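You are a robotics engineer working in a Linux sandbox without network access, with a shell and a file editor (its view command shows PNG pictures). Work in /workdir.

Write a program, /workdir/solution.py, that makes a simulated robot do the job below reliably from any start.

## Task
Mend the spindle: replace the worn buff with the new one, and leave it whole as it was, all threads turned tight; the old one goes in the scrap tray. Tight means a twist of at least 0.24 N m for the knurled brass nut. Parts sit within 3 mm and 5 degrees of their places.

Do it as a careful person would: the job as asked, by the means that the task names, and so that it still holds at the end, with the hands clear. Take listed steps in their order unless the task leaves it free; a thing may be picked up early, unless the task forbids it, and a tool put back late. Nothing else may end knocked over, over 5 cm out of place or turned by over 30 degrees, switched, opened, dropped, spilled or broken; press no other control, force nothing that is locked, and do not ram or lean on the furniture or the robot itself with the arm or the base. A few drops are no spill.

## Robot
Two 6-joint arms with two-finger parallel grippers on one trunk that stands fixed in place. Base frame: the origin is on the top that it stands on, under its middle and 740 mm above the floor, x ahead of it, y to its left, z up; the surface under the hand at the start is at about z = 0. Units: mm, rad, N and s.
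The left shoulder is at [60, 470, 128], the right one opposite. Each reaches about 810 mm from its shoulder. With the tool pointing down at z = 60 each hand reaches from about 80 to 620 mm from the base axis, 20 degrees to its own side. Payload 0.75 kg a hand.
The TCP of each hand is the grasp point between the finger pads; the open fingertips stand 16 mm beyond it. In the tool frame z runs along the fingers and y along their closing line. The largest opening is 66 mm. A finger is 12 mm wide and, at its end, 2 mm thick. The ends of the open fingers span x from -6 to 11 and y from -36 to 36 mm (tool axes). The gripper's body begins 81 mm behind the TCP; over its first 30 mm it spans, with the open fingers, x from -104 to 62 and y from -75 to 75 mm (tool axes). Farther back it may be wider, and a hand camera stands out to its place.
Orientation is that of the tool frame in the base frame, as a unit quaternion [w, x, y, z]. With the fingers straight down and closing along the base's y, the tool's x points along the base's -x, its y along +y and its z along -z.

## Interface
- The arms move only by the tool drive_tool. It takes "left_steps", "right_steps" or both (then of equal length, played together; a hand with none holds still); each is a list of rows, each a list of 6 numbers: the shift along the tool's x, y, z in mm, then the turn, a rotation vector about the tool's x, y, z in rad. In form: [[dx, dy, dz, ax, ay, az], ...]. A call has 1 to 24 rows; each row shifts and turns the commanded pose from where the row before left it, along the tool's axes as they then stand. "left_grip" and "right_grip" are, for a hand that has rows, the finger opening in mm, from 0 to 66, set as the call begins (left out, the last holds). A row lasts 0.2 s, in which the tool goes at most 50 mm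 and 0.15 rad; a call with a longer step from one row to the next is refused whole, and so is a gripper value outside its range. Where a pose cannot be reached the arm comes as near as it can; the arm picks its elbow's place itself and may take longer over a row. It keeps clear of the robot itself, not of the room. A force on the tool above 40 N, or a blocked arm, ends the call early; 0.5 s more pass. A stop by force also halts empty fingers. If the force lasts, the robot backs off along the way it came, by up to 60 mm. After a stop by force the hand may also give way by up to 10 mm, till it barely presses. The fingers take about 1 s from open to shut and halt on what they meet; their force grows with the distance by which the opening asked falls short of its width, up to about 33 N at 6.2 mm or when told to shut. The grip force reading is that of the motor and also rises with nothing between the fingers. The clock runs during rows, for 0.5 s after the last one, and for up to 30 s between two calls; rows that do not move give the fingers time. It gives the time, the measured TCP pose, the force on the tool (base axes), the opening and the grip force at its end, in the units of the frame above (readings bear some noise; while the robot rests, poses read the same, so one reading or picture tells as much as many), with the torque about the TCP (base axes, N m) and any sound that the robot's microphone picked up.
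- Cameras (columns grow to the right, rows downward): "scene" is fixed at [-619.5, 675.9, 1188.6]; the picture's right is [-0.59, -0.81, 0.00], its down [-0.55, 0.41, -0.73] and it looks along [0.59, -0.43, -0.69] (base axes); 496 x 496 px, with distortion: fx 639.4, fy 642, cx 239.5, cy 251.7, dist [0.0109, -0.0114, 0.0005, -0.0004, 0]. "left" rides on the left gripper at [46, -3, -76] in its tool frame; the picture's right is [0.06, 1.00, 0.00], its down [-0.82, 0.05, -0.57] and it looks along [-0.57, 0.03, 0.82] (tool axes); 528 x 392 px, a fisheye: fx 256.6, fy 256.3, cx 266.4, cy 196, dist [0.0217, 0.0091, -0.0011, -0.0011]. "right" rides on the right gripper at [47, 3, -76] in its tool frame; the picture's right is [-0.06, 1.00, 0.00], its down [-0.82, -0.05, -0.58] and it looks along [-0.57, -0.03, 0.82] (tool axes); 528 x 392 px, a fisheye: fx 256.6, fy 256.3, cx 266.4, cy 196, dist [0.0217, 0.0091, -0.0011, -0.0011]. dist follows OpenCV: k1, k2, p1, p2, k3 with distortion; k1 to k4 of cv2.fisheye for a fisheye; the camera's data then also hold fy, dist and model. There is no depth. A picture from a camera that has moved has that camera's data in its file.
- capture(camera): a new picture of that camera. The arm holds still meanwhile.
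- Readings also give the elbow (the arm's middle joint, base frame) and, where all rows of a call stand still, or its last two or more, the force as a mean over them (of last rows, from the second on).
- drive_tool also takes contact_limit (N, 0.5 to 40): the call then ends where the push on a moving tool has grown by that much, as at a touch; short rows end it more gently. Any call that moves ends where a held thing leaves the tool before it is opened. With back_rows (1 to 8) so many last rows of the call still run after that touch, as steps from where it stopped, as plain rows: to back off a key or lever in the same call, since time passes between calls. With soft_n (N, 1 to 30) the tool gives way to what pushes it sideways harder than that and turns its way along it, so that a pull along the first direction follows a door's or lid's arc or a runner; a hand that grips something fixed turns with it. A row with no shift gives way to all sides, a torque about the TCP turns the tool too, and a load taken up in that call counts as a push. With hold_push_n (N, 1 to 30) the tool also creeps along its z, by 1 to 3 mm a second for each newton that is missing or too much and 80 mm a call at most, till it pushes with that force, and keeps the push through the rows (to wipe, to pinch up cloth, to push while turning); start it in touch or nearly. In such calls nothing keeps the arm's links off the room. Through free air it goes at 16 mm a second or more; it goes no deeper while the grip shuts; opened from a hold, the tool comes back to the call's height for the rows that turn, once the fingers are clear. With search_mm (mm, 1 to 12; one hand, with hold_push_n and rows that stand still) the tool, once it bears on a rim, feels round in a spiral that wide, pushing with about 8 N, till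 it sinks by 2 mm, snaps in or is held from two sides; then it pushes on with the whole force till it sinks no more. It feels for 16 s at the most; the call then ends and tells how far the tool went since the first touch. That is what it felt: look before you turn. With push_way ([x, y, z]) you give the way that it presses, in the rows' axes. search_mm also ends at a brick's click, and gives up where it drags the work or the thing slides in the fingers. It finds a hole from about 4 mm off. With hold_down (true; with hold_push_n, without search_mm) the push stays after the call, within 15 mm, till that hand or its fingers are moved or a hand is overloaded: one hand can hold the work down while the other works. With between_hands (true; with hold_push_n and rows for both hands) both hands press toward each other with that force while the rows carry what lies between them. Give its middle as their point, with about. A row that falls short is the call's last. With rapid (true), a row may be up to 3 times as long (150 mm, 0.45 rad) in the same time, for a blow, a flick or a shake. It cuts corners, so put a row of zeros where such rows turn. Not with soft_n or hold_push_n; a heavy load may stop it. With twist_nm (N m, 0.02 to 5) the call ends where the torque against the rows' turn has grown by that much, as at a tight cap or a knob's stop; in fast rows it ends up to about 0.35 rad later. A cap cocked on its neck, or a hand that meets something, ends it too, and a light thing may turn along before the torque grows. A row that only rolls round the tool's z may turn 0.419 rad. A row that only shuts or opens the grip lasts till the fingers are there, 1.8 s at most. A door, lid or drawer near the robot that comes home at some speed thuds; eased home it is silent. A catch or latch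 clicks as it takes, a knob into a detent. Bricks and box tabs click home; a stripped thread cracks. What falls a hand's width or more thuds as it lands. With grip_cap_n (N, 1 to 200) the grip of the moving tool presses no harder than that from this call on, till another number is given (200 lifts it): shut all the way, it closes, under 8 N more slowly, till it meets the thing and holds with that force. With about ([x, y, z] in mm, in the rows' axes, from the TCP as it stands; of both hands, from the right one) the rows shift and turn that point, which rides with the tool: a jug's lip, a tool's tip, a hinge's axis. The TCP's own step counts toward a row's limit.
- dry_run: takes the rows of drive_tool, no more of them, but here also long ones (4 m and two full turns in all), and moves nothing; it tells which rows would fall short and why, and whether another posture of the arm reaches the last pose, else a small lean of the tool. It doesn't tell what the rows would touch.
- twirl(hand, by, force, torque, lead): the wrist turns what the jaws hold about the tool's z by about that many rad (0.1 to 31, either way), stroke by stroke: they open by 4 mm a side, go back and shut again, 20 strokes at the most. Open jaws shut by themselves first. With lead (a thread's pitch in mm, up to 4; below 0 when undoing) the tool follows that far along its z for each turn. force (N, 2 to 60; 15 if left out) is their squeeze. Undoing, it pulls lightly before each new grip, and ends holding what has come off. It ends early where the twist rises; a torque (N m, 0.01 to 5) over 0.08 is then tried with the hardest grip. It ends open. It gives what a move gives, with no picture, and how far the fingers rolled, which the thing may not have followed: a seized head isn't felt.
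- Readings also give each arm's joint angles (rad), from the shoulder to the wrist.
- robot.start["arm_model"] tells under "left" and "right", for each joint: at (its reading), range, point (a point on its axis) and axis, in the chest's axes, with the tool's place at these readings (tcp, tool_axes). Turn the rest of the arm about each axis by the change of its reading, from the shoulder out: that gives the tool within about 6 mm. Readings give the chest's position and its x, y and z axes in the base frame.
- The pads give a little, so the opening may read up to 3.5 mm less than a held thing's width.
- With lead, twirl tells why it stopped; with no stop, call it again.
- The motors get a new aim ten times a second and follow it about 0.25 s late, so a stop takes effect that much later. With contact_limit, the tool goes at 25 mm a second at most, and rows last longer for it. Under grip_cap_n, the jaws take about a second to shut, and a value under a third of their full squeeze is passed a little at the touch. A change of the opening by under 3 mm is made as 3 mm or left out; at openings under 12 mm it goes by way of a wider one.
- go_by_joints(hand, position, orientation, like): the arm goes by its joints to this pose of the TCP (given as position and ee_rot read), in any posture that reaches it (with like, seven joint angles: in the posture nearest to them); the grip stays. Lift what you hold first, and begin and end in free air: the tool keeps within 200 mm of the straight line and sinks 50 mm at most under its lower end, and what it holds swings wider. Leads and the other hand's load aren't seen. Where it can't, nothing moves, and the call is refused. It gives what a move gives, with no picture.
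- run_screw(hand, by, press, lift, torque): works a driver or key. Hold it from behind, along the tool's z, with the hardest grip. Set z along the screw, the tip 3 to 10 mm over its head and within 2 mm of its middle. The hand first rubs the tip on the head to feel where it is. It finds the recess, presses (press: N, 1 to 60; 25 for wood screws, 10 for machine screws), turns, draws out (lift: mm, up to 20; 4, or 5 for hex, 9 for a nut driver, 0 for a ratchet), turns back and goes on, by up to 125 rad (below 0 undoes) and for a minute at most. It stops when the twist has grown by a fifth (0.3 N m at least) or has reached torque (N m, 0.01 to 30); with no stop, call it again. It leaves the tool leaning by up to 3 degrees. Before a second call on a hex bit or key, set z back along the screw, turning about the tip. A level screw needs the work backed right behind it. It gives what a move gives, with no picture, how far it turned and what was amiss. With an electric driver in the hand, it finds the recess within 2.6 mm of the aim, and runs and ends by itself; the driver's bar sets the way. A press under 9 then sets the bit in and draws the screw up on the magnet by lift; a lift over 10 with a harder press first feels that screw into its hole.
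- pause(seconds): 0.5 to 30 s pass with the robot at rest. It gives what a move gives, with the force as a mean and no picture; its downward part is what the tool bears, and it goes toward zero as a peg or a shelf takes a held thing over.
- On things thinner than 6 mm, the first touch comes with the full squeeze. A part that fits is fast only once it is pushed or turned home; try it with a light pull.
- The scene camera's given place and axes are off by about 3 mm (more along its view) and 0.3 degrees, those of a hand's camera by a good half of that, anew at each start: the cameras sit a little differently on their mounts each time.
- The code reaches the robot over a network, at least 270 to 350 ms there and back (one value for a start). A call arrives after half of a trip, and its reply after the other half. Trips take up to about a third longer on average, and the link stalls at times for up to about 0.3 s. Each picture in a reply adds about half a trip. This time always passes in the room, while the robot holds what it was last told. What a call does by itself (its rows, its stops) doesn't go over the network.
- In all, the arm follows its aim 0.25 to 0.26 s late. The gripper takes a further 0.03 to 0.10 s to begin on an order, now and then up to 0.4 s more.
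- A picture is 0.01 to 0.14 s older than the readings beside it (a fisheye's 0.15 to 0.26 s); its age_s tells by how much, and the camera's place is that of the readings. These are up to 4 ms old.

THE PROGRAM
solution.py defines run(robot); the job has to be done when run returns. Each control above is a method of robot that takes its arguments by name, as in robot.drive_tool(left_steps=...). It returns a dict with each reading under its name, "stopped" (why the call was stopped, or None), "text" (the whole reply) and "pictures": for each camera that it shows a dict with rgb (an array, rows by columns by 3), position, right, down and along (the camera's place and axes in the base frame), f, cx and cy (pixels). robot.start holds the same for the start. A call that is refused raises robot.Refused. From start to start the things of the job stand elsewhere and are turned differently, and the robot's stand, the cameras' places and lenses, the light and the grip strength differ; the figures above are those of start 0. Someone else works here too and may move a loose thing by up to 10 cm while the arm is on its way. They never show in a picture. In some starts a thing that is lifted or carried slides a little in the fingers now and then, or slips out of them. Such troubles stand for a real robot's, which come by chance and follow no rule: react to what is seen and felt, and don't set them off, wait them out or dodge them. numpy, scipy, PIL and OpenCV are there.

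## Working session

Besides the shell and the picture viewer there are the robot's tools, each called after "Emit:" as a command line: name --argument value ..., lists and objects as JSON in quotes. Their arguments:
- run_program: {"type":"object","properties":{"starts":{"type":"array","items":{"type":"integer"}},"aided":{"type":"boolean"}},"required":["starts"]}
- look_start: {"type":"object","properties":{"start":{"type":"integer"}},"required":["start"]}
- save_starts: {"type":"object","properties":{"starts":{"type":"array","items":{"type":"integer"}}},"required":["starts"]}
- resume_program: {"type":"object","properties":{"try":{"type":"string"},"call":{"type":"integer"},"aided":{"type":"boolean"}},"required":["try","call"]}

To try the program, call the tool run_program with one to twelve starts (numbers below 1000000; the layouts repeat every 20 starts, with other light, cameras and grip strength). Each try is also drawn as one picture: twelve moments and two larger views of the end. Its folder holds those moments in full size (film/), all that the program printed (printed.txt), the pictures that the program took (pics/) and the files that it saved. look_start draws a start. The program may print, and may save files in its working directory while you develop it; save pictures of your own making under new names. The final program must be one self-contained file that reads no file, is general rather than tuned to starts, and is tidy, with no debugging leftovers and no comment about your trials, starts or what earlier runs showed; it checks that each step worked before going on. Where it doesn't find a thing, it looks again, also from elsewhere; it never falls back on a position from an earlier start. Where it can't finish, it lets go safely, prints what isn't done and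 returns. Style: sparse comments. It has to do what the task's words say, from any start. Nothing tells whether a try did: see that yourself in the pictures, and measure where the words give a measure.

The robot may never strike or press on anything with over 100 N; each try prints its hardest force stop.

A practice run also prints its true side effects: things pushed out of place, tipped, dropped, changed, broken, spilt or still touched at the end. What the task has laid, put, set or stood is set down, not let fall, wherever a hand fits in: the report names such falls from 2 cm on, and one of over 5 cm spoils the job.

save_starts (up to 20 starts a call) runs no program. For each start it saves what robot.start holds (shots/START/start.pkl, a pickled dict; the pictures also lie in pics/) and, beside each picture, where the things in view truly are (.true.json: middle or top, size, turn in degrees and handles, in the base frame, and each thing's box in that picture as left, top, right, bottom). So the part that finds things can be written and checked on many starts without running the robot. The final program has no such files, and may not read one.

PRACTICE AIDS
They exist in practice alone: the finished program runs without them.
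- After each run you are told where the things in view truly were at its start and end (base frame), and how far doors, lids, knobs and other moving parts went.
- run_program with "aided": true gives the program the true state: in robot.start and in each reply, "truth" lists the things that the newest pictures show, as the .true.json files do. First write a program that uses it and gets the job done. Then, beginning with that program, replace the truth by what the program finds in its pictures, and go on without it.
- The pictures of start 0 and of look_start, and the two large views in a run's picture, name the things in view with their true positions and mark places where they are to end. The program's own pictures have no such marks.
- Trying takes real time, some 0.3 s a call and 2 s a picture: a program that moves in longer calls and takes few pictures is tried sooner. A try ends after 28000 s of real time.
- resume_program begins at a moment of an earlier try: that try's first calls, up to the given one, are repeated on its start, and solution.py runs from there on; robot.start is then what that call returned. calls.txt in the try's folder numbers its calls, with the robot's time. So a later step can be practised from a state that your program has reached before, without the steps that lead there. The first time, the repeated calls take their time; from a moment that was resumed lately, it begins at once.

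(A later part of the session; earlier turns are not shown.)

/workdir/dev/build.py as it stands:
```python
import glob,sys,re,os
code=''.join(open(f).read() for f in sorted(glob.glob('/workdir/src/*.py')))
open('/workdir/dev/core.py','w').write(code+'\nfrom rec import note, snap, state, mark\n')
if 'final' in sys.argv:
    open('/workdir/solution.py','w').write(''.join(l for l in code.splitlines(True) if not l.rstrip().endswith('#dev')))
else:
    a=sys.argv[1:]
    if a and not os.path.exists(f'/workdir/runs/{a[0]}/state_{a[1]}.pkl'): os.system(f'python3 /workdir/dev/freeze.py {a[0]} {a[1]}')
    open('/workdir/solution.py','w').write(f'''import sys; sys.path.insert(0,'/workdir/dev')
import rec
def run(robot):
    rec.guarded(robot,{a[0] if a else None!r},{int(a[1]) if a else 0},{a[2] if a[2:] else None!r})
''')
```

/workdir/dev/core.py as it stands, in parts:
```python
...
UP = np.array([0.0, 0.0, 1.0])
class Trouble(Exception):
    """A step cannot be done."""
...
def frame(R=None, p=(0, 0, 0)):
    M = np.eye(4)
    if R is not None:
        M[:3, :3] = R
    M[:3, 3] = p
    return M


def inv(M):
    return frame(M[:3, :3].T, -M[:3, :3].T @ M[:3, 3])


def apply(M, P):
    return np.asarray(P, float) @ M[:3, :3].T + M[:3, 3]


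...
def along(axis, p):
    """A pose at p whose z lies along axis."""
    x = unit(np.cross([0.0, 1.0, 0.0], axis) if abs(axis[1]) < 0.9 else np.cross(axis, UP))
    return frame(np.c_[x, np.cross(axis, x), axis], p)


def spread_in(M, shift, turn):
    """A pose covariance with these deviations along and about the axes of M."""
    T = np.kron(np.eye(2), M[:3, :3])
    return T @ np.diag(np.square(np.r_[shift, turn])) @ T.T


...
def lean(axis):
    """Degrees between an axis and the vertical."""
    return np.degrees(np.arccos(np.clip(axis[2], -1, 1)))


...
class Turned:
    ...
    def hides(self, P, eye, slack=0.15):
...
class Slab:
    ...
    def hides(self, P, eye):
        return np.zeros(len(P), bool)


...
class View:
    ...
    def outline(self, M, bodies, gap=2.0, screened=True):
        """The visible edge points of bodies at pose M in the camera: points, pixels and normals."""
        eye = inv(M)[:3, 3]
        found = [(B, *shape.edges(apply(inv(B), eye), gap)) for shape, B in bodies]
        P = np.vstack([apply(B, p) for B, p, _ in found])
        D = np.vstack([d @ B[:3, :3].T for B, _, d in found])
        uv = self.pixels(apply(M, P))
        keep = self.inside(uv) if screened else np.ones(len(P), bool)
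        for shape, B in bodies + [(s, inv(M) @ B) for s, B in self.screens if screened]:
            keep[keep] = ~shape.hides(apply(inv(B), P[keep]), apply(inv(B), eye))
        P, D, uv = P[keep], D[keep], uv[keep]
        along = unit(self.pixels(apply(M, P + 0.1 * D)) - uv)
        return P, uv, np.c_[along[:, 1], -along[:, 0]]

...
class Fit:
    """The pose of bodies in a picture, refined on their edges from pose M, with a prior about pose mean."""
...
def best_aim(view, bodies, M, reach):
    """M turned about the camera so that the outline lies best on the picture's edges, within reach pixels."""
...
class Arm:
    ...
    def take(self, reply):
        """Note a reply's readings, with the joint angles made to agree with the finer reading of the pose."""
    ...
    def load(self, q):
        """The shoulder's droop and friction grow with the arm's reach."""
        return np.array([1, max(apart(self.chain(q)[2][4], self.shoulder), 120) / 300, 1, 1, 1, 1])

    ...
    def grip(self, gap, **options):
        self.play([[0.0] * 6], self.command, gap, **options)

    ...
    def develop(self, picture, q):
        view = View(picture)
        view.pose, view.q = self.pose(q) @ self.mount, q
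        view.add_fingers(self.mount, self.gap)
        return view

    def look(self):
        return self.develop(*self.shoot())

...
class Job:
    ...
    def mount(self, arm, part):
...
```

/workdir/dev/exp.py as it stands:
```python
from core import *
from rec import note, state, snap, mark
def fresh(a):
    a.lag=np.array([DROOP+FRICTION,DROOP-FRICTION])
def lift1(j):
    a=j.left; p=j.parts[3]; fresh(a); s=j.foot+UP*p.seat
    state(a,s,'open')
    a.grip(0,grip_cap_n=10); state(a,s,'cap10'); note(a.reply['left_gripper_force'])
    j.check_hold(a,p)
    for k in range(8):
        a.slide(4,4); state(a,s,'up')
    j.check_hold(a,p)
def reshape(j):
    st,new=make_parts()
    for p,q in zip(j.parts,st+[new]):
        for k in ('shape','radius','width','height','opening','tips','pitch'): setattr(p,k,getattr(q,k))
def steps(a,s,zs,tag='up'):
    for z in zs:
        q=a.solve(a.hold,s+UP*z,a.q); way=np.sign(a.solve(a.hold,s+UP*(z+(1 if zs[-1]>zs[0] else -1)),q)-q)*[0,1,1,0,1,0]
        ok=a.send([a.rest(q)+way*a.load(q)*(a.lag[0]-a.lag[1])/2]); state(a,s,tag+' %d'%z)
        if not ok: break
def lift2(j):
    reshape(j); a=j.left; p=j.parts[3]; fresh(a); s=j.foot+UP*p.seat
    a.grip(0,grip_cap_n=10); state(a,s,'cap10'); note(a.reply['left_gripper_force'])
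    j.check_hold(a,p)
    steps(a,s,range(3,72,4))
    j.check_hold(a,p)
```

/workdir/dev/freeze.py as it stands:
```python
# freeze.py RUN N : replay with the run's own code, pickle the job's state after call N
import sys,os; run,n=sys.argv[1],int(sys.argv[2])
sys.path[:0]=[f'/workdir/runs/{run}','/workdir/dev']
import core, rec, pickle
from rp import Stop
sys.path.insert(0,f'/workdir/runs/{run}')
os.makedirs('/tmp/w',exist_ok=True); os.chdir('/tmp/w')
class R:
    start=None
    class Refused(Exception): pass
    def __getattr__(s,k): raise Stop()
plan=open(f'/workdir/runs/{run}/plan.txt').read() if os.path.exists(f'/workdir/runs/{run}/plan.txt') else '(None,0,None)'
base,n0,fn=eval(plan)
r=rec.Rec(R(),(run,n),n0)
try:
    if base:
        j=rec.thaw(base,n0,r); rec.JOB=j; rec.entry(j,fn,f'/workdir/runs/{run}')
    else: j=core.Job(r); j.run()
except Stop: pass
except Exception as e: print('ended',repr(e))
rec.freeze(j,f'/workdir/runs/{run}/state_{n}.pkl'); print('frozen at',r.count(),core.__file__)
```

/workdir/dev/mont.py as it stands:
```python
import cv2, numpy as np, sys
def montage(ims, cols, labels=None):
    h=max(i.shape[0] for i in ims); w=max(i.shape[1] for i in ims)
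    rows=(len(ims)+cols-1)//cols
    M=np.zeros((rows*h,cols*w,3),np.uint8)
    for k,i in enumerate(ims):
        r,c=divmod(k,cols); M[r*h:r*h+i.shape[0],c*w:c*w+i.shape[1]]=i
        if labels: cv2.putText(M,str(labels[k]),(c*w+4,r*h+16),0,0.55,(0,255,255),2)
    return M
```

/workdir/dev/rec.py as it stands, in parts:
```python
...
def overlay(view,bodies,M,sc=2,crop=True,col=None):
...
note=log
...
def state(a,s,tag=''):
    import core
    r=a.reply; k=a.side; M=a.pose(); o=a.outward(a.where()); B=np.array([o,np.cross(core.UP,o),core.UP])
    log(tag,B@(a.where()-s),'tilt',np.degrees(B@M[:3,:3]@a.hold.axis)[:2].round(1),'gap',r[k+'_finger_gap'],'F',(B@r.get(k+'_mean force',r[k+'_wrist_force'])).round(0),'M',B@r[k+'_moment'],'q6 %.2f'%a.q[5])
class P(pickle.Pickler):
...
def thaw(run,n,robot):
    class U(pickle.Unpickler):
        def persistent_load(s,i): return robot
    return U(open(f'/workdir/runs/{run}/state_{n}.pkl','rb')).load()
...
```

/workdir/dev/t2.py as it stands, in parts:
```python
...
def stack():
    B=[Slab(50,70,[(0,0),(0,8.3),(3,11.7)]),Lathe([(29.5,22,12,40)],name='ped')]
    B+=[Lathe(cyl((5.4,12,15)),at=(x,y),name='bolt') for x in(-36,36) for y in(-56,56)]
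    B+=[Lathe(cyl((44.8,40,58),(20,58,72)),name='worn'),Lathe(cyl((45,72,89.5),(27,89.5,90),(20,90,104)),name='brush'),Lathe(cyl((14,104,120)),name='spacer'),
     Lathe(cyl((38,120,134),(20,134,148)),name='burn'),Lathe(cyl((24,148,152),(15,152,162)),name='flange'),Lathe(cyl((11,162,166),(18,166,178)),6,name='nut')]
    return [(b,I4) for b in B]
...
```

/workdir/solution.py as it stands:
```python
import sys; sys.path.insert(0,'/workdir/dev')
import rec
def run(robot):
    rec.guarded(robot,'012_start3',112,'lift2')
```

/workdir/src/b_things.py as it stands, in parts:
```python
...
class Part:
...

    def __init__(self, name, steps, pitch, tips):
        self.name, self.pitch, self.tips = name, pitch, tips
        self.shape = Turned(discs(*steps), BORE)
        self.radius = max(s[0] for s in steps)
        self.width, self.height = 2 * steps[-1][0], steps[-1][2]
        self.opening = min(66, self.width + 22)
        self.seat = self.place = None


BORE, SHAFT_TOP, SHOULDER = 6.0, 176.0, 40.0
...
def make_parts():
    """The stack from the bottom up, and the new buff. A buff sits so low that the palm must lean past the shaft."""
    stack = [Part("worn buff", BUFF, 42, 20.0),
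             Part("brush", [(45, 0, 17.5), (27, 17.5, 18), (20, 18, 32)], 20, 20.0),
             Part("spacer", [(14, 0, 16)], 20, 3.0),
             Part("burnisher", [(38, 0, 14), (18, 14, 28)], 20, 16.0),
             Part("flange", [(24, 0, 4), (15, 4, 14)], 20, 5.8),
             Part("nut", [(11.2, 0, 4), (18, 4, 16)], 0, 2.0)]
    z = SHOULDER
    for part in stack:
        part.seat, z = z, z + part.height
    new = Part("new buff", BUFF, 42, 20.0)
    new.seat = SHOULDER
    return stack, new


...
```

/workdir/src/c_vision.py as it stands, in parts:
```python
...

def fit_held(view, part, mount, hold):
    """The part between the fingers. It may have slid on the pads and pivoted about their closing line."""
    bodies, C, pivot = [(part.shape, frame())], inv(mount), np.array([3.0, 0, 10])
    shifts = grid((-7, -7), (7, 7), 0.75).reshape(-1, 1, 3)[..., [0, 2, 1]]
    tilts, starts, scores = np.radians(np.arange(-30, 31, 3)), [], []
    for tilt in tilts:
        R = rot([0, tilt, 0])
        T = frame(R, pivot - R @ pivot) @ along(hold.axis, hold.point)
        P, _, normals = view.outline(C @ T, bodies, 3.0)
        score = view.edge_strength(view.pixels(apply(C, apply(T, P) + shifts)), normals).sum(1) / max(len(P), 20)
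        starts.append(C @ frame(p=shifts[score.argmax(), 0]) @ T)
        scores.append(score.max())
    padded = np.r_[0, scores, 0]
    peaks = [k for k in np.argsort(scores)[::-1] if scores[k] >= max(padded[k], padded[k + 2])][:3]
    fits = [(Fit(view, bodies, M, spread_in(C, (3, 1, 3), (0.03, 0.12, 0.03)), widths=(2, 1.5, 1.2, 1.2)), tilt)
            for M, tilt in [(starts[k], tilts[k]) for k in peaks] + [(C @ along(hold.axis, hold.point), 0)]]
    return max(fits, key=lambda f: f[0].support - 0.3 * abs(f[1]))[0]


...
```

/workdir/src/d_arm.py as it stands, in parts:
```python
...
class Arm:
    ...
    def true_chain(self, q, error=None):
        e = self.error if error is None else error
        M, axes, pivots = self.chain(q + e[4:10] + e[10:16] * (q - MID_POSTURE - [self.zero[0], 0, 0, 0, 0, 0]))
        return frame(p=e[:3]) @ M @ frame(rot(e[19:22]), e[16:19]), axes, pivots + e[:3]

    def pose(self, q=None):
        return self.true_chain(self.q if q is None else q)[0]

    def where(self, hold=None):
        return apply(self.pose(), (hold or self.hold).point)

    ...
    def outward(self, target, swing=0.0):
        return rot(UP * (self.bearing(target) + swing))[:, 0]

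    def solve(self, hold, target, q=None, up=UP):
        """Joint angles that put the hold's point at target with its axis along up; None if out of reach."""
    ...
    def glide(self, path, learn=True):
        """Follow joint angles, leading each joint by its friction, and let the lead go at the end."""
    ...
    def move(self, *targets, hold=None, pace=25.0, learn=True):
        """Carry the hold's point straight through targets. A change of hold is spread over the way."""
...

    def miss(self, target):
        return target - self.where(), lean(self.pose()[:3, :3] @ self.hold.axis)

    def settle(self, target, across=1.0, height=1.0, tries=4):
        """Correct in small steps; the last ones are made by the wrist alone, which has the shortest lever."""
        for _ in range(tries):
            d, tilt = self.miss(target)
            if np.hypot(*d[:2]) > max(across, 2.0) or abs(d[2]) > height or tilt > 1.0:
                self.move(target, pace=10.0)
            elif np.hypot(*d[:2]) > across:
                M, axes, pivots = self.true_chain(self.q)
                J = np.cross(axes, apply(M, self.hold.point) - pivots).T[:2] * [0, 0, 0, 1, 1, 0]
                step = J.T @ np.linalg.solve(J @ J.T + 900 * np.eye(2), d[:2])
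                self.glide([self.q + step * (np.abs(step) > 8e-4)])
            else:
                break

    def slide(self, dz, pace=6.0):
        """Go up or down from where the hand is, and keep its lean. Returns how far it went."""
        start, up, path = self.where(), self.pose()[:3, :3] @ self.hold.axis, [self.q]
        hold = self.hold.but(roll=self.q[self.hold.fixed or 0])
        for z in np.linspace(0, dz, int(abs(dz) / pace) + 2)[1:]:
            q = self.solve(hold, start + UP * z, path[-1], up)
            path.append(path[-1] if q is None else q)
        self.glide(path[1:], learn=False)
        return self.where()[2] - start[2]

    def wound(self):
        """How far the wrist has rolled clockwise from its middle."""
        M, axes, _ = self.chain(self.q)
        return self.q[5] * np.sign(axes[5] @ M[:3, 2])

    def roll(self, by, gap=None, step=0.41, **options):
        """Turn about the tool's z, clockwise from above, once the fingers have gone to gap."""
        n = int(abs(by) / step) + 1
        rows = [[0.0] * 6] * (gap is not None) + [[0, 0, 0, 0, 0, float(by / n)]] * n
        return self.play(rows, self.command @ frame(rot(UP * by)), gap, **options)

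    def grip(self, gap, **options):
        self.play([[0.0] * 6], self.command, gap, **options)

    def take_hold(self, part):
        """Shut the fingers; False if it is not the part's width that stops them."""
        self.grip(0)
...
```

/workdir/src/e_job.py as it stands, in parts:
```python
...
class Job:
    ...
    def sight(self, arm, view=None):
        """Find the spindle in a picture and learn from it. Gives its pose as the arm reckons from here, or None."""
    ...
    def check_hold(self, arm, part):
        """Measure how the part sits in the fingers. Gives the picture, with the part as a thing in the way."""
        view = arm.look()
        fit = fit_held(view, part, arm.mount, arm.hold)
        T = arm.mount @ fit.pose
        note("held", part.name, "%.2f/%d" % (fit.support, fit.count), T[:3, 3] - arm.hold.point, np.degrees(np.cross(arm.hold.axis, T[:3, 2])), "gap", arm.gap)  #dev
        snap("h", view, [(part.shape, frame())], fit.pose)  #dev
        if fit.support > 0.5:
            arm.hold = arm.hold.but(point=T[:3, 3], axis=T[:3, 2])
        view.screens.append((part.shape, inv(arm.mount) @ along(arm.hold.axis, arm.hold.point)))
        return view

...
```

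Emit:
resume_program --try "012_start3" --call 112 --aided true

```text
start 3: the program ran to its end; ended at 259 s after 21 calls; force stops 0; side effects: wp felt is still touched; picture: runs/014_start3/film.png
truly, at the start (base frame, mm): buff middle [171.0, 326.0, 16.0], turned -114.0 degrees; round horsehair brush middle [260.0, 100.0, 88.0], turned -90.0 degrees; spindle spacer middle [260.0, 100.0, 112.0], turned -90.0 degrees; felt burnisher middle [260.0, 100.0, 134.0], turned -90.0 degrees; clamping flange middle [260.0, 100.0, 155.0], turned -90.0 degrees; knurled brass nut middle [260.0, 100.0, 170.0], turned -90.0 degrees; worn buff middle [260.0, 100.0, 56.0], turned -90.0 degrees; scrap tray top [270.0, -230.0, 4.0], turned -90.0 degrees; leaflet middle [452.0, 461.0, 133.0], turned -105.0 degrees; scrap tray middle [270.0, -230.0, 18.0], turned -90.0 degrees
truly, at the end (base frame, mm): buff middle [130.0, 184.0, 16.0], turned -141.0 degrees; round horsehair brush middle [260.0, 100.0, 88.0], turned -90.0 degrees; spindle spacer middle [260.0, 100.0, 112.0], turned -90.0 degrees; felt burnisher middle [259.0, 101.0, 204.0], turned -84.0 degrees; clamping flange middle [252.0, 250.0, 7.0], turned -71.0 degrees; knurled brass nut middle [114.0, 61.0, 8.0], turned 164.0 degrees; worn buff middle [260.0, 100.0, 56.0], turned -90.0 degrees; scrap tray top [270.0, -230.0, 4.0], turned -90.0 degrees; scrap tray middle [270.0, -230.0, 18.0], turned -90.0 degrees; leaflet middle [452.0, 461.0, 133.0], turned -105.0 degrees
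```

```bash
cd /workdir && cut -c1-170 runs/014_start3/trace.txt
```

```text
[113 238s] cap10 [-0.99 -0.62 -0.07] tilt [0.4 0.3] gap 34.8 F [-1. -0. -0.] M [-0.02  0.02  0.  ] q6 0.00
[113 238s] 7.8
[114 238s] held burnisher 0.53/252 [-1.13  0.3   8.79] [ 0.08  0.9  -0.03] gap 34.8
[115 239s] up 3 [ 2.84  0.09 -5.91] tilt [1.  0.2] gap 34.5 F [13.  1. -9.] M [-0.12 -0.01 -0.02] q6 0.01
[116 240s] up 7 [ 3.08  0.04 -4.68] tilt [0.8 0. ] gap 34.5 F [ 14.   1. -14.] M [-0.11 -0.28  0.  ] q6 0.01
[117 242s] up 11 [ 1.95 -0.03 -3.22] tilt [1.1 0.2] gap 34.8 F [ 14.  -0. -17.] M [-0.01 -0.26  0.06] q6 0.00
[118 242s] up 15 [ 0.96 -0.04 -0.55] tilt [1.4 0.3] gap 34.5 F [ 13.  -0. -16.] M [ 0.03 -0.29  0.02] q6 0.00
[119 244s] up 19 [ 0.13 -0.06  2.96] tilt [1.6 0.3] gap 34.8 F [ 13.  -0. -17.] M [ 0.01 -0.34  0.05] q6 0.00
[120 245s] up 23 [-0.19 -0.21  6.97] tilt [1.7 0.3] gap 34.5 F [ 11.  -1. -17.] M [ 0.07 -0.22  0.09] q6 0.00
[121 246s] up 27 [-0.48 -0.32 12.1 ] tilt [1.6 0.3] gap 34.5 F [ 10.  -0. -14.] M [ 0.03 -0.18  0.07] q6 0.00
[122 247s] up 31 [-0.42 -0.17 16.71] tilt [1.6 0.2] gap 34.8 F [  5.  -1. -10.] M [ 0.02 -0.19  0.02] q6 0.00
[123 248s] up 35 [-0.67 -0.2  20.94] tilt [1.4 0.3] gap 34.5 F [  8.  -0. -13.] M [ 0.14 -0.23  0.  ] q6 0.00
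[124 249s] up 39 [-0.75 -0.11 25.95] tilt [1.4 0.3] gap 34.5 F [  7.  -0. -14.] M [ 0.02 -0.23  0.03] q6 0.00
[125 250s] up 43 [-0.9  -0.12 29.45] tilt [1.6 0.2] gap 34.5 F [  5.   0. -10.] M [-0.04 -0.26 -0.01] q6 0.00
[126 251s] up 47 [-1.31 -0.22 34.08] tilt [1.6 0.2] gap 34.5 F [ 3.  0. -8.] M [-0.04 -0.13 -0.05] q6 0.00
[127 253s] up 51 [-1.27 -0.26 45.98] tilt [0.8 0.1] gap 33.0 F [-1.  0. -3.] M [-0.   -0.03 -0.01] q6 0.00
[128 254s] up 55 [-1.37  0.05 49.68] tilt [1. 0.] gap 32.8 F [-0. -0. -4.] M [ 0.03 -0.07 -0.03] q6 -0.00
[129 255s] up 59 [-1.38  0.1  54.32] tilt [ 0.9 -0.1] gap 32.6 F [-0. -0. -4.] M [ 0.   -0.08 -0.07] q6 0.00
[130 256s] up 63 [-0.86  0.17 58.36] tilt [ 0.8 -0.2] gap 32.6 F [-0. -0. -3.] M [-0.02 -0.01 -0.06] q6 0.00
[131 257s] up 67 [-0.78 -0.38 61.97] tilt [0.7 0. ] gap 32.6 F [-0.  0. -3.] M [ 0.05 -0.06 -0.01] q6 0.00
[132 258s] up 71 [-1.33 -0.33 65.66] tilt [ 0.9 -0. ] gap 32.6 F [ 1.  0. -3.] M [ 0.03 -0.08  0.04] q6 0.00
[133 258s] held burnisher 0.51/226 [-8.17 -0.16  2.66] [-0.01  0.75  0.01] gap 32.6
[133 258s] END
```

```bash
cd /workdir/dev && cat > t16.py <<'E'
import sys,pickle; sys.path.insert(0,'/workdir/dev')
import core,rec; from core import *; from mont import montage
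j=rec.thaw('012_start3',112,None); a=j.left; p=j.parts[3]
st,c=pickle.load(open('/workdir/runs/014_start3/calls.pkl','rb')); ims=[]
for n in (1,20):
    a.take(c[n-1][2]); v=a.develop(c[n][2]['pictures']['left'],a.q); C=inv(a.mount)
    M=C@along(a.hold.axis,a.hold.point); b=[(p.shape,frame())]
    ims.append(rec.overlay(v,b,M,sc=3))
    f=Fit(v,b,M,spread_in(C,(3,1,3),(.03,.12,.03)),widths=(4,3,2,1.5,1.2)); print(f.support,(a.mount@f.pose)[:3,3]-a.hold.point)
    ims.append(rec.overlay(v,b,f.pose,sc=3))
cv2.imwrite('/workdir/view/a.png',montage(ims,2,['nominal','fit']*2))
E
python3 t16.py
```

```text
0.4495343267917633 [-1.65  0.17  1.53]
0.2685732841491699 [ 0.32  0.12 -0.39]
```

View /workdir/view/a.png

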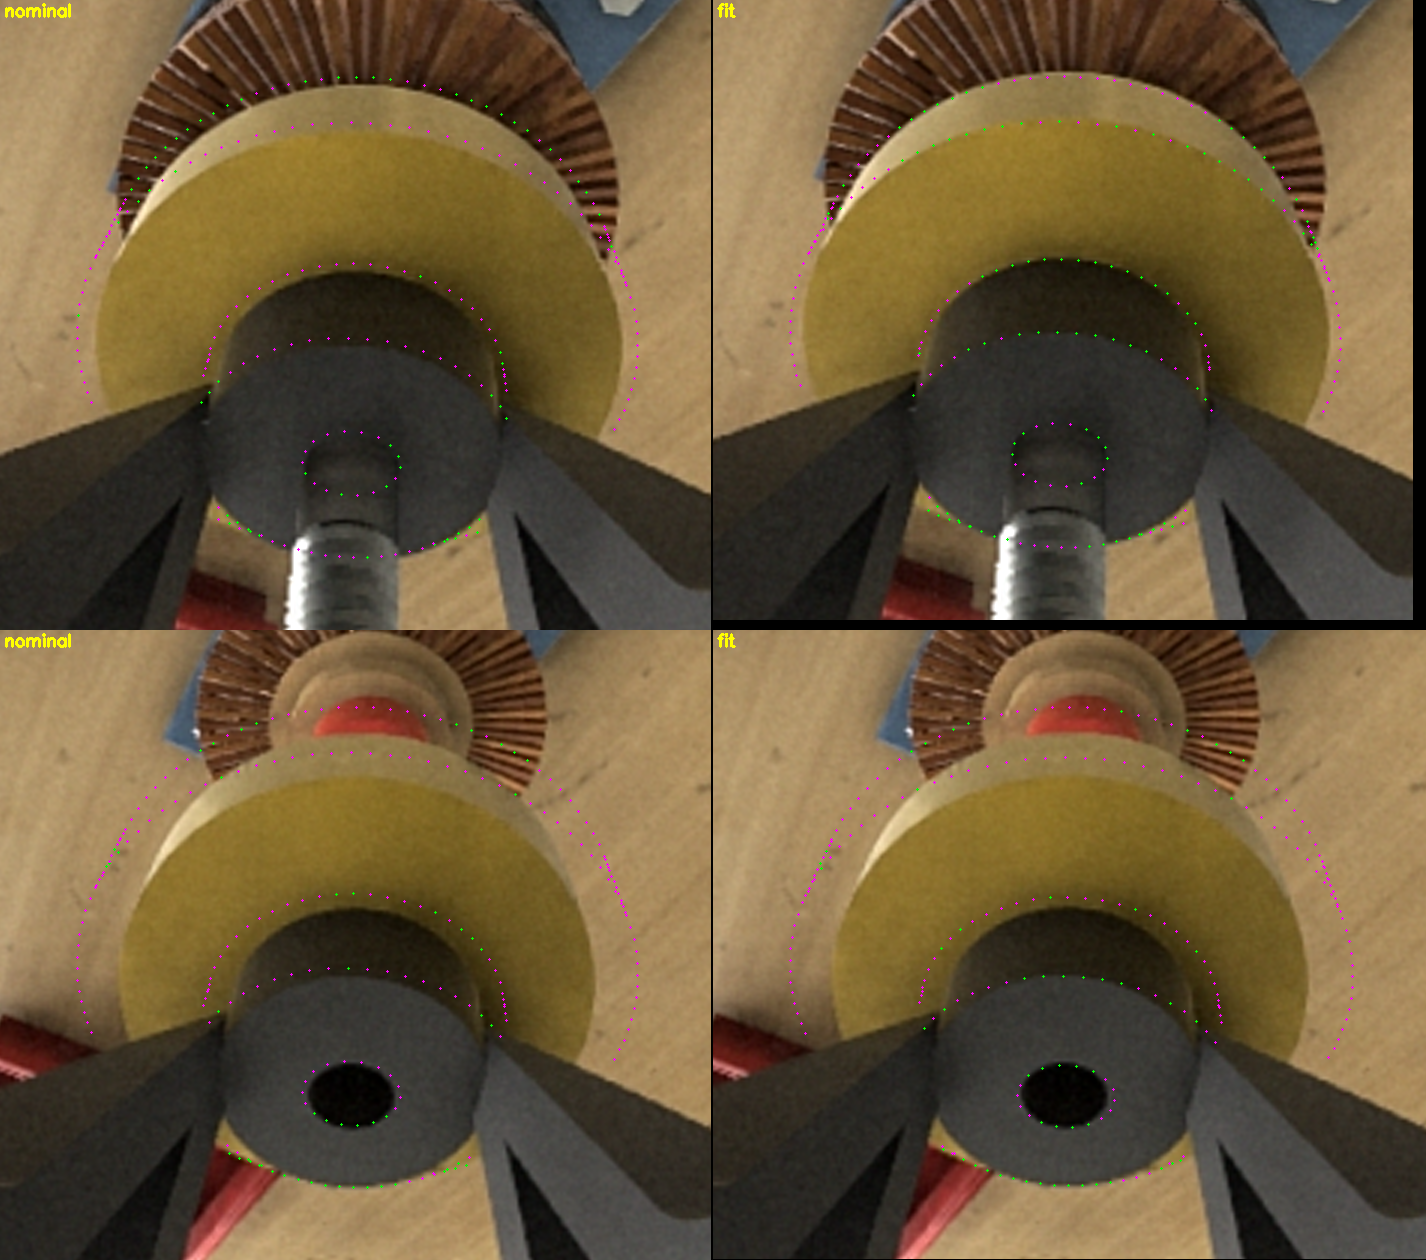

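```bash
cd /workdir && python3 - <<'E'
import json,glob,collections
S=collections.defaultdict(set)
for f in glob.glob('shots/*/pics/*.true.json')+glob.glob('shots/*/*.true.json'):
    d=json.load(open(f))
    for t in (d if isinstance(d,list) else d.get('things',d.get('truth'))):
        if 'size' in t and 'centre' in t: S[t['name']].add((tuple(t['size']),t['centre'][2]))
for k,v in S.items(): print(k,v)
import sys,cv2; sys.path.insert(0,'dev')
from mont import montage
cv2.imwrite('view/a.png',montage([cv2.resize(cv2.imread(f'runs/012_start3/ov/{n}.jpg'),None,fx=1.6,fy=1.6) for n in ('0092_s','0108_s','0110_s')],3,['']*3))
E
```

```text
buff {((89.0, 89.0, 32.0), 16.0)}
round horsehair brush {((90.0, 90.0, 32.0), 88.0)}
spindle spacer {((28.0, 28.0, 16.0), 112.0)}
felt burnisher {((76.0, 76.0, 28.0), 134.0)}
clamping flange {((48.0, 48.0, 14.0), 155.0)}
knurled brass nut {((36.0, 36.0, 16.0), 170.0)}
worn buff {((89.0, 89.0, 32.0), 56.0)}
leaflet {((420.0, 193.0, 265.0), 133.0)}
scrap tray {((150.0, 170.0, 35.0), 18.0)}
```

View /workdir/view/a.png

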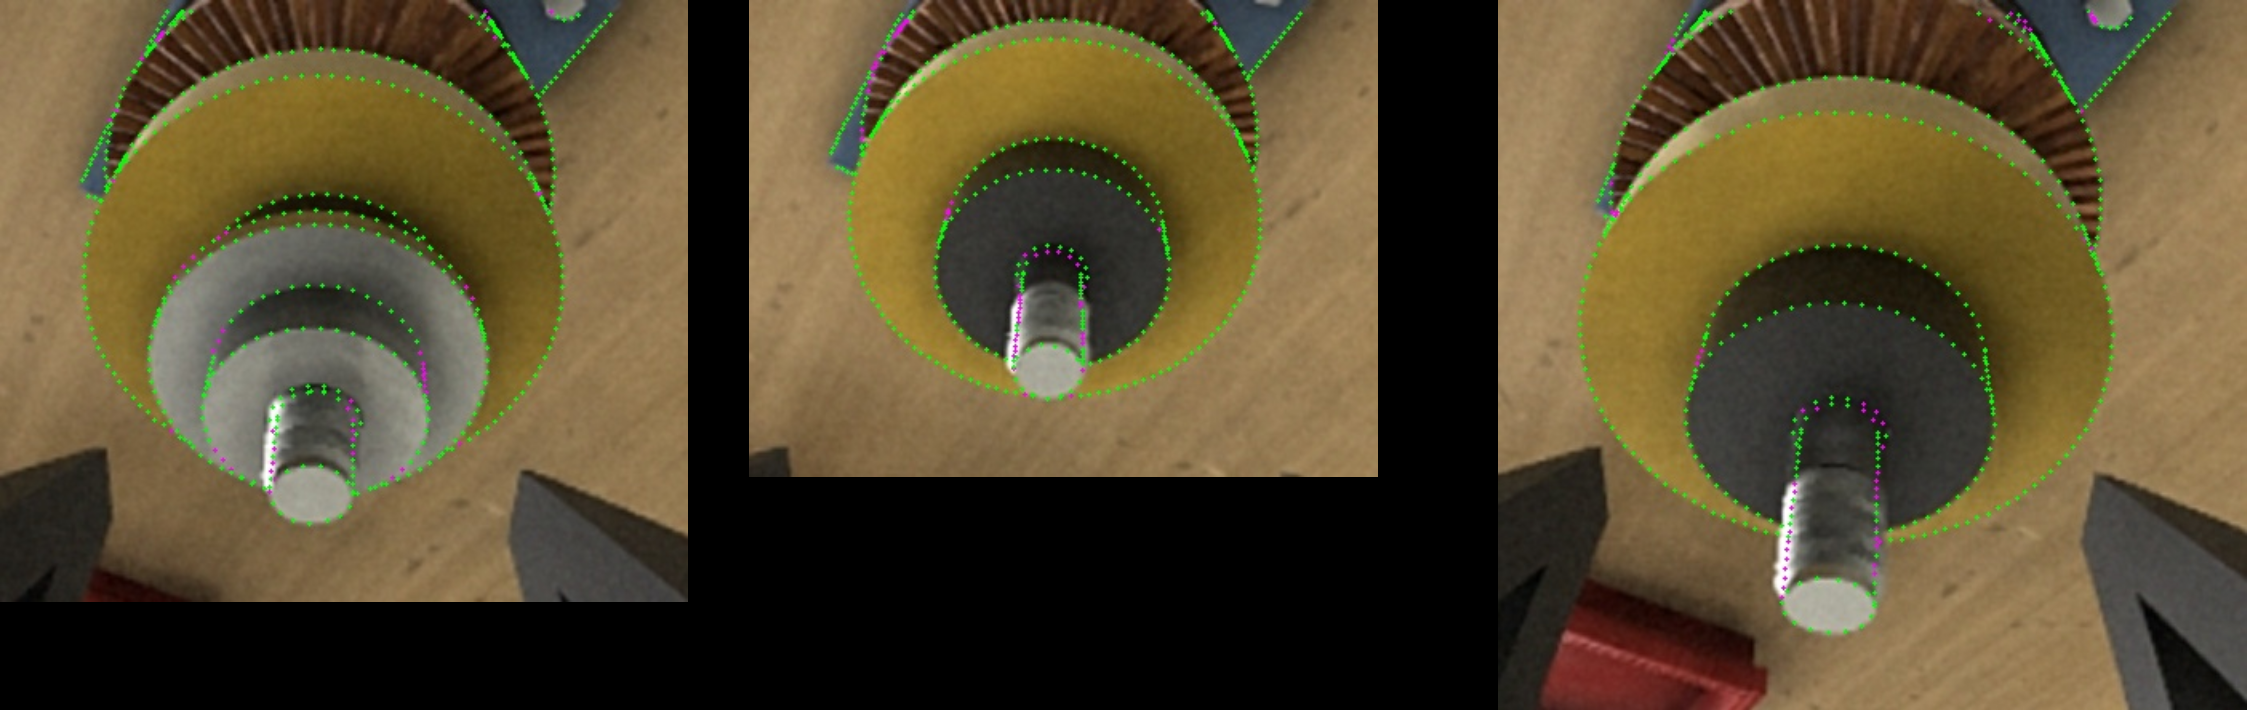

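```bash
cd /workdir && sed -i 's/Part("burnisher", \[(38, 0, 14), (18, 14, 28)\]/Part("burnisher", [(38, 0, 14), (20, 14, 28)]/' src/b_things.py && python3 - <<'E'
p='src/c_vision.py'; s=open(p).read()
s=s.replace("apply(inv(B), eye), gap)) for shape, B in bodies]","apply(np.linalg.inv(B), eye), gap)) for shape, B in bodies]")
s=s.replace("            keep[keep] = ~shape.hides(apply(inv(B), P[keep]), apply(inv(B), eye))","            back = np.linalg.inv(B)\n            keep[keep] = ~shape.hides(apply(back, P[keep]), apply(back, eye))")
open(p,'w').write(s)
E
python3 dev/build.py; cd dev; cat > t16.py <<'E'
import sys,pickle; sys.path.insert(0,'/workdir/dev')
import core,rec; from core import *; from mont import montage
from scipy.optimize import minimize
j=rec.thaw('012_start3',112,None); a=j.left; p=j.parts[3]; ims=[]
for run,n in (('014_start3',1),('014_start3',20),('012_start3',114)):
    st,c=pickle.load(open(f'/workdir/runs/{run}/calls.pkl','rb'))
    a.take(c[n-1][2]); v=a.develop(c[n][2]['pictures']['left'],a.q); C=inv(a.mount)
    M=C@along(a.hold.axis,a.hold.point); R=[]
    for sy in np.arange(.8,1.001,.02):
      for sx in (.96,.98,1,1.02,1.04,1.06):
        b=[(p.shape,np.diag([sx,sy,1,1.]))]
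        f=Fit(v,b,best_aim(v,b,M,10),spread_in(C,(3,1,3),(.03,.12,.03)),widths=(4,3,2,1.5,1.2)); R.append((f.support,sx,sy,f,b))
    R.sort(key=lambda r:-r[0]); f=R[0][3]
    print(a.gap,[np.round(r[:3],2) for r in R[:3]],(a.mount@f.pose)[:3,3]-a.hold.point)
    ims.append(rec.overlay(v,R[0][4],f.pose,sc=3))
cv2.imwrite('/workdir/view/a.png',montage(ims,3,['']*3))
E
python3 t16.py
```

```text
34.8 [array([0.89, 1.02, 0.96]), array([0.88, 1.  , 0.94]), array([0.87, 1.06, 0.98])] [-1.73  0.24  1.84]
32.6 [array([0.96, 0.98, 0.88]), array([0.95, 1.  , 0.88]), array([0.94, 1.  , 0.9 ])] [-3.1  -0.01  3.81]
33.4 [array([0.89, 1.06, 0.98]), array([0.88, 1.04, 0.96]), array([0.88, 1.  , 0.94])] [-3.31  0.16  5.2 ]
```

View /workdir/view/a.png

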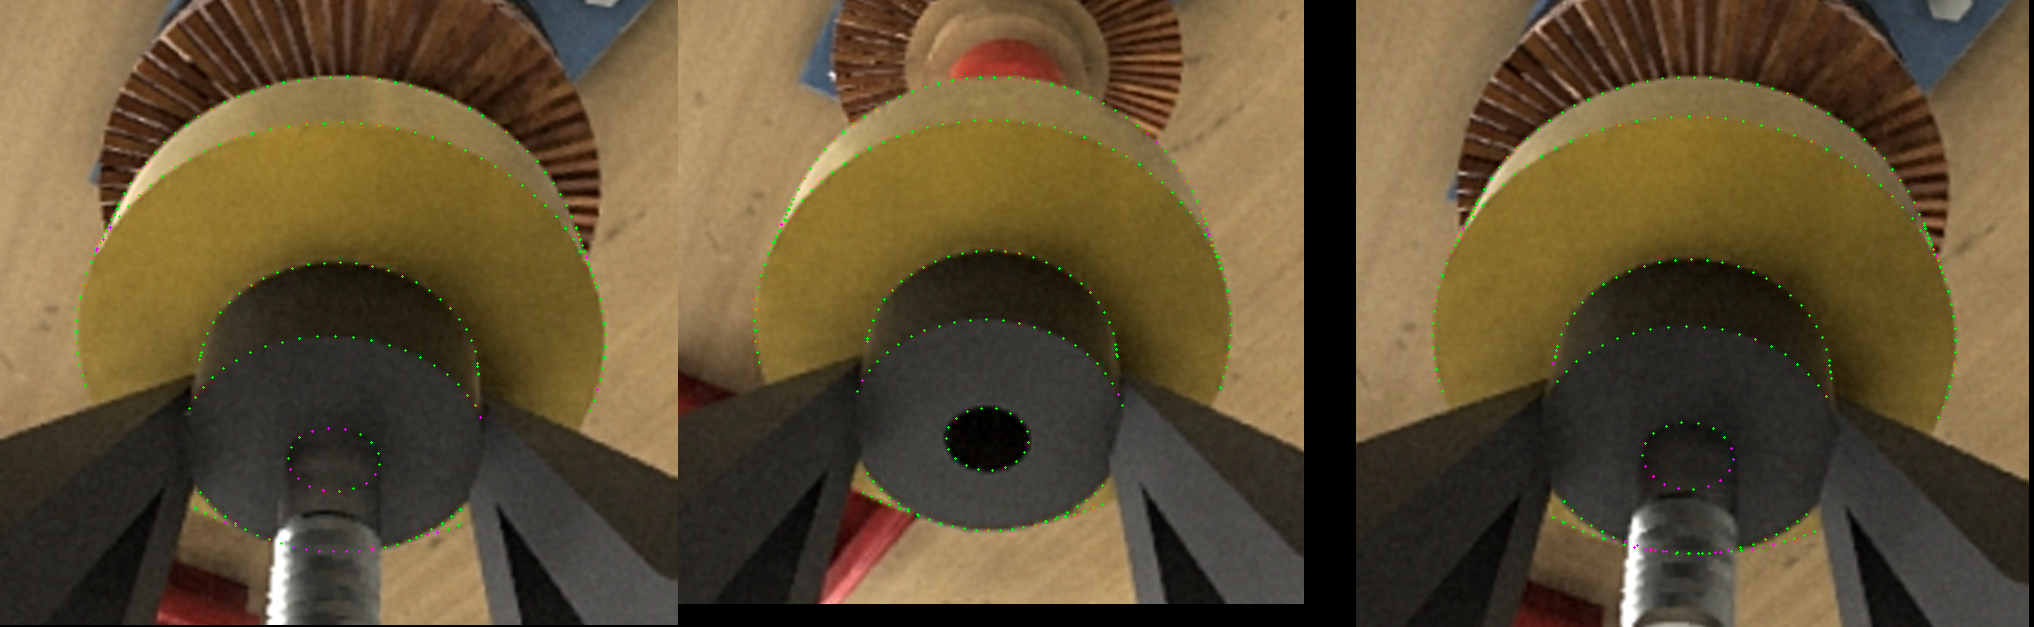

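```bash
cd /workdir
cat >> dev/exp.py <<'E'
def squash(j,a,p):
    v=a.look(); C=inv(a.mount); M=C@along(a.hold.axis,a.hold.point); R=[]
    for sy in np.arange(.86,1.001,.01):
        b=[(p.shape,np.diag([1,sy,1,1.]))]
        f=Fit(v,b,best_aim(v,b,M,10),spread_in(C,(3,1,3),(.03,.12,.03)),widths=(4,3,2,1.5,1.2)); R.append((f.support,sy,f,b))
    R.sort(key=lambda r:-r[0]); f=R[0][2]; T=a.mount@f.pose
    note('squash',[np.round(r[:2],2) for r in R[:4]],T[:3,3]-a.hold.point,np.degrees(np.cross(a.hold.axis,T[:3,2])),'gap',a.gap,'gf',a.reply[a.side+'_gripper_force'])
def lift3(j):
    reshape(j); a=j.left; p=j.parts[3]; fresh(a); s=j.foot+UP*p.seat
    a.grip(0,grip_cap_n=2); state(a,s,'cap2'); squash(j,a,p)
    a.grip(0); state(a,s,'cap2'); squash(j,a,p)
    steps(a,s,range(3,72,6))
    squash(j,a,p)
    for c in (1.5,3,4,5,2):
        a.grip(0,grip_cap_n=c); note('cap',c); squash(j,a,p)
E
python3 dev/build.py 012_start3 112 lift3
```

```text
(no output)
```

Emit:
resume_program --try "012_start3" --call 112 --aided true

```text
start 3: the program ran to its end; ended at 264 s after 27 calls; force stops 0; side effects: wp felt is still touched; picture: runs/015_start3/film.png
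truly, at the start (base frame, mm): buff middle [171.0, 326.0, 16.0], turned -114.0 degrees; round horsehair brush middle [260.0, 100.0, 88.0], turned -90.0 degrees; spindle spacer middle [260.0, 100.0, 112.0], turned -90.0 degrees; felt burnisher middle [260.0, 100.0, 134.0], turned -90.0 degrees; clamping flange middle [260.0, 100.0, 155.0], turned -90.0 degrees; knurled brass nut middle [260.0, 100.0, 170.0], turned -90.0 degrees; worn buff middle [260.0, 100.0, 56.0], turned -90.0 degrees; scrap tray top [270.0, -230.0, 4.0], turned -90.0 degrees; leaflet middle [452.0, 461.0, 133.0], turned -105.0 degrees; scrap tray middle [270.0, -230.0, 18.0], turned -90.0 degrees
truly, at the end (base frame, mm): buff middle [130.0, 184.0, 16.0], turned -141.0 degrees; round horsehair brush middle [260.0, 100.0, 88.0], turned -90.0 degrees; spindle spacer middle [260.0, 100.0, 112.0], turned -90.0 degrees; felt burnisher middle [260.0, 99.0, 202.0], turned -84.0 degrees; clamping flange middle [252.0, 250.0, 7.0], turned -71.0 degrees; knurled brass nut middle [114.0, 61.0, 8.0], turned 164.0 degrees; worn buff middle [260.0, 100.0, 56.0], turned -90.0 degrees; scrap tray top [270.0, -230.0, 4.0], turned -90.0 degrees; scrap tray middle [270.0, -230.0, 18.0], turned -90.0 degrees; leaflet middle [452.0, 461.0, 133.0], turned -105.0 degrees
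```

```bash
cd /workdir && cut -c1-190 runs/015_start3/trace.txt | sed 's/array//g'
```

```text
[113 238s] cap2 [-0.89 -0.52 -0.06] tilt [0.3 0.3] gap 35.0 F [-1. -0.  0.] M [-0.01 -0.   -0.08] q6 0.01
[114 238s] squash [([0.87, 0.95]), ([0.86, 0.94]), ([0.84, 0.93]), ([0.82, 0.96])] [-0.96  0.1   0.31] [ 0.05  0.01 -0.02] gap 35.0 gf 2.6
[115 240s] cap2 [-0.89 -0.52 -0.06] tilt [0.3 0.2] gap 35.0 F [-2. -0.  0.] M [-0.12  0.03 -0.01] q6 0.01
[116 240s] squash [([0.88, 0.94]), ([0.87, 0.95]), ([0.85, 0.96]), ([0.83, 0.93])] [-0.77  0.12 -0.26] [ 0.09  0.15 -0.03] gap 35.0 gf 2.8
[117 242s] up 3 [-1.13 -0.51  0.36] tilt [0.4 0. ] gap 35.0 F [ 1. -0. -4.] M [-0.04 -0.07  0.01] q6 0.01
[118 243s] up 9 [-1.35 -0.29  3.99] tilt [ 0.9 -0.1] gap 35.0 F [ 1. -0. -5.] M [-0.04 -0.09 -0.04] q6 0.01
[119 244s] up 15 [-1.72 -0.43  9.51] tilt [ 1. -0.] gap 35.0 F [ 1.  1. -4.] M [-0.   -0.08 -0.03] q6 0.01
[120 245s] up 21 [-1.67 -0.69 16.23] tilt [ 0.8 -0. ] gap 35.0 F [ 1. -1. -3.] M [ 0.01 -0.08 -0.01] q6 0.01
[121 246s] up 27 [-1.62 -0.56 21.95] tilt [0.8 0. ] gap 35.0 F [ 1.  1. -4.] M [ 0.01 -0.06 -0.01] q6 0.01
[122 247s] up 33 [-1.49 -0.39 27.86] tilt [0.9 0.1] gap 35.0 F [ 0.  0. -3.] M [-0.01 -0.09  0.03] q6 0.01
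[123 248s] up 39 [-1.24 -0.61 34.1 ] tilt [0.8 0. ] gap 35.0 F [ 1. -0. -3.] M [ 0.05 -0.06  0.02] q6 0.01
[124 250s] up 45 [-1.69 -0.54 40.42] tilt [ 0.8 -0. ] gap 35.0 F [-0. -0. -3.] M [ 0.   -0.04 -0.04] q6 0.01
[125 251s] up 51 [-1.67 -0.48 46.22] tilt [0.8 0.1] gap 35.0 F [ 0. -0. -3.] M [ 0.   -0.04 -0.01] q6 0.01
[126 252s] up 57 [-1.61 -0.56 51.85] tilt [0.8 0.1] gap 35.0 F [ 0. -1. -3.] M [ 0.02 -0.04 -0.02] q6 0.01
[127 253s] up 63 [-1.3  -0.33 58.27] tilt [0.8 0.1] gap 35.0 F [ 0.  0. -2.] M [-0.01 -0.06 -0.01] q6 0.01
[128 254s] up 69 [-1.6  -1.44 63.86] tilt [0.8 0.2] gap 35.0 F [-0.  0. -2.] M [ 0.   -0.04  0.08] q6 -0.00
[129 254s] squash [([0.93, 0.95]), ([0.91, 0.94]), ([0.91, 0.96]), ([0.83, 0.97])] [-1.42  0.01  0.56] [ 0.12 -0.73 -0.04] gap 35.0 gf 3.2
[130 256s] cap 1.5
[131 256s] squash [([0.95, 0.95]), ([0.93, 0.96]), ([0.92, 0.94]), ([0.82, 0.97])] [-1.43  0.    0.56] [ 0.12 -0.78 -0.04] gap 35.0 gf 2.1
[132 258s] cap 3
[133 258s] squash [([0.93, 0.96]), ([0.92, 0.95]), ([0.9 , 0.94]), ([0.8 , 0.97])] [-1.69 -0.03  1.03] [ 0.16 -1.01 -0.06] gap 35.0 gf 2.6
[134 260s] cap 4
[135 260s] squash [([0.94, 0.95]), ([0.92, 0.96]), ([0.91, 0.94]), ([0.82, 0.97])] [-1.44 -0.01  0.57] [ 0.09 -0.77 -0.03] gap 35.0 gf 3.1
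[136 261s] cap 5
[137 261s] squash [([0.94, 0.95]), ([0.93, 0.96]), ([0.9 , 0.94]), ([0.81, 0.97])] [-1.44  0.03  0.58] [ 0.04 -0.79 -0.01] gap 35.0 gf 2.3
[138 263s] cap 2
[139 263s] squash [([0.93, 0.96]), ([0.92, 0.95]), ([0.88, 0.94]), ([0.81, 0.97])] [-1.71 -0.03  1.05] [ 0.09 -1.03 -0.03] gap 35.0 gf 2.4
[139 263s] END
```

```bash
cd /workdir && python3 - <<'E'
p='src/d_arm.py'; s=open(p).read()
a=s.index("    def miss(self, target):"); b=s.index("    def slide(self")
s=s[:a]+'''    def settle(self, target, across=1.0, height=1.0, tries=4):
        for _ in range(tries):
            d = target - self.where()
            if np.hypot(*d[:2]) < across and abs(d[2]) < height and lean(self.pose()[:3, :3] @ self.hold.axis) < 1:
                break
            self.move(target, pace=10.0)

    def dipped(self, z, q=None):
        """The posture in which the shoulder alone has brought the hold's point to height z."""
        q = np.array(self.q if q is None else q)
        for _ in range(2):
            M, axes, pivots = self.true_chain(q)
            point = apply(M, self.hold.point)
            q[1] += (z - point[2]) / np.cross(axes[1], point - pivots[1])[2]
        return q

    def poise(self, target, above, across=0.3):
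        """Hover where a dip of the shoulder leads to target. The last trim is by the wrist, the shortest lever."""
        for _ in range(7):
            M, axes, pivots = self.true_chain(self.dipped(target[2]))
            point = apply(M, self.hold.point)
            d, z = (target - point)[:2], self.where()[2] - target[2]
            note("   poise", d, "%.1f %.1f" % (z, lean(M[:3, :3] @ self.hold.axis)))  #dev
            if np.hypot(*d) > 2.5 or abs(z - above) > 2 or lean(M[:3, :3] @ self.hold.axis) > 1:
                self.glide([self.dipped(target[2] + above, self.reach(self.hold, target))])
            elif np.hypot(*d) > across:
                J = np.cross(axes, point - pivots).T[:2] * [0, 0, 0, 1, 1, 0]
                step = J.T @ np.linalg.solve(J @ J.T + 400 * np.eye(2), d)
                self.glide([self.q + step * (np.abs(step) > 6e-4)])
            else:
                break

    def reach(self, hold, target):
        q = self.solve(hold, target, self.q)
        if q is None:
            raise Trouble(f"the {self.side} hand cannot reach {np.round(target)}")
        return q

    def dip(self, z):
        """Go to height z by the shoulder alone, while friction keeps the other joints where they are."""
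        self.glide(np.linspace(self.q, self.dipped(z), 4)[1:], learn=False)
        return self.where()[2]

'''+s[b:]
open(p,'w').write(s)
p='src/c_vision.py'; s=open(p).read()
s=s.replace('''    bodies, C, pivot = [(part.shape, frame())], inv(mount), np.array([3.0, 0, 10])''','''    bodies, C, pivot = [(part.shape, np.diag([1, squash, 1, 1]))], inv(mount), np.array([3.0, 0, 10])''').replace("def fit_held(view, part, mount, hold):","def fit_held(view, part, mount, hold, squash=1.0):")
open(p,'w').write(s)
p='src/e_job.py'; s=open(p).read()
s=s.replace("        fit = fit_held(view, part, arm.mount, arm.hold)\n","        fit = fit_held(view, part, arm.mount, arm.hold, min(1, (arm.gap + 3) / part.width) if part.soft else 1)\n")
open(p,'w').write(s)
p='src/b_things.py'; s=open(p).read()
s=s.replace("def __init__(self, name, steps, pitch, tips):\n        self.name, self.pitch, self.tips = name, pitch, tips","def __init__(self, name, steps, pitch, tips, soft=False):\n        self.name, self.pitch, self.tips, self.soft = name, pitch, tips, soft").replace("(20, 14, 28)], 20, 16.0)","(20, 14, 28)], 20, 16.0, soft=True)")
open(p,'w').write(s)
E
sed -i "s/'opening','tips','pitch')/'opening','tips','pitch','soft')/" dev/exp.py
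cat >> dev/exp.py <<'E'
def ins(j,a,p,offs):
    o=a.outward(j.foot); t=np.cross(UP,o)
    for k,(x,y) in enumerate(offs):
        a.move(j.foot+UP*(SHAFT_TOP+8),pace=8)
        if k%3==0: j.sight(a,j.check_hold(a,p))
        a.poise(j.foot+o*x+t*y+UP*(SHAFT_TOP-1),5)
        state(a,j.foot,'hover %s %s'%(x,y))
        for z in (173,170,167):
            a.dip(z); state(a,j.foot,'  dip %d'%z)
        a.dip(180)
def ins1(j):
    reshape(j); a=j.left; p=j.parts[3]; a.held=p; j.stack=j.stack[:3]
    ins(j,a,p,[(0,0),(0,0),(.7,0),(0,.7),(-1.2,0),(0,-1.2),(2,0)])
E
python3 dev/build.py 015_start3 139 ins1; tail -3 runs/015_start3/calls.txt
```

```text
137 261.8 s capture
138 263.4 s drive_tool
139 263.7 s capture
```

Emit:
resume_program --try "015_start3" --call 139 --aided true

```text
start 3: the program ran to its end; ended at 416 s after 76 calls; force stops 0; side effects: wp felt is still touched; picture: runs/016_start3/film.png
truly, at the start (base frame, mm): buff middle [171.0, 326.0, 16.0], turned -114.0 degrees; round horsehair brush middle [260.0, 100.0, 88.0], turned -90.0 degrees; spindle spacer middle [260.0, 100.0, 112.0], turned -90.0 degrees; felt burnisher middle [260.0, 100.0, 134.0], turned -90.0 degrees; clamping flange middle [260.0, 100.0, 155.0], turned -90.0 degrees; knurled brass nut middle [260.0, 100.0, 170.0], turned -90.0 degrees; worn buff middle [260.0, 100.0, 56.0], turned -90.0 degrees; scrap tray top [270.0, -230.0, 4.0], turned -90.0 degrees; leaflet middle [452.0, 461.0, 133.0], turned -105.0 degrees; scrap tray middle [270.0, -230.0, 18.0], turned -90.0 degrees
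truly, at the end (base frame, mm): buff middle [130.0, 184.0, 16.0], turned -141.0 degrees; round horsehair brush middle [260.0, 100.0, 88.0], turned -90.0 degrees; spindle spacer middle [260.0, 100.0, 112.0], turned -90.0 degrees; felt burnisher middle [265.0, 92.0, 192.0], turned -84.0 degrees; clamping flange middle [252.0, 250.0, 7.0], turned -71.0 degrees; knurled brass nut middle [114.0, 61.0, 8.0], turned 164.0 degrees; worn buff middle [260.0, 100.0, 56.0], turned -90.0 degrees; scrap tray top [270.0, -230.0, 4.0], turned -90.0 degrees; scrap tray middle [270.0, -230.0, 18.0], turned -90.0 degrees; leaflet middle [452.0, 461.0, 133.0], turned -105.0 degrees
```

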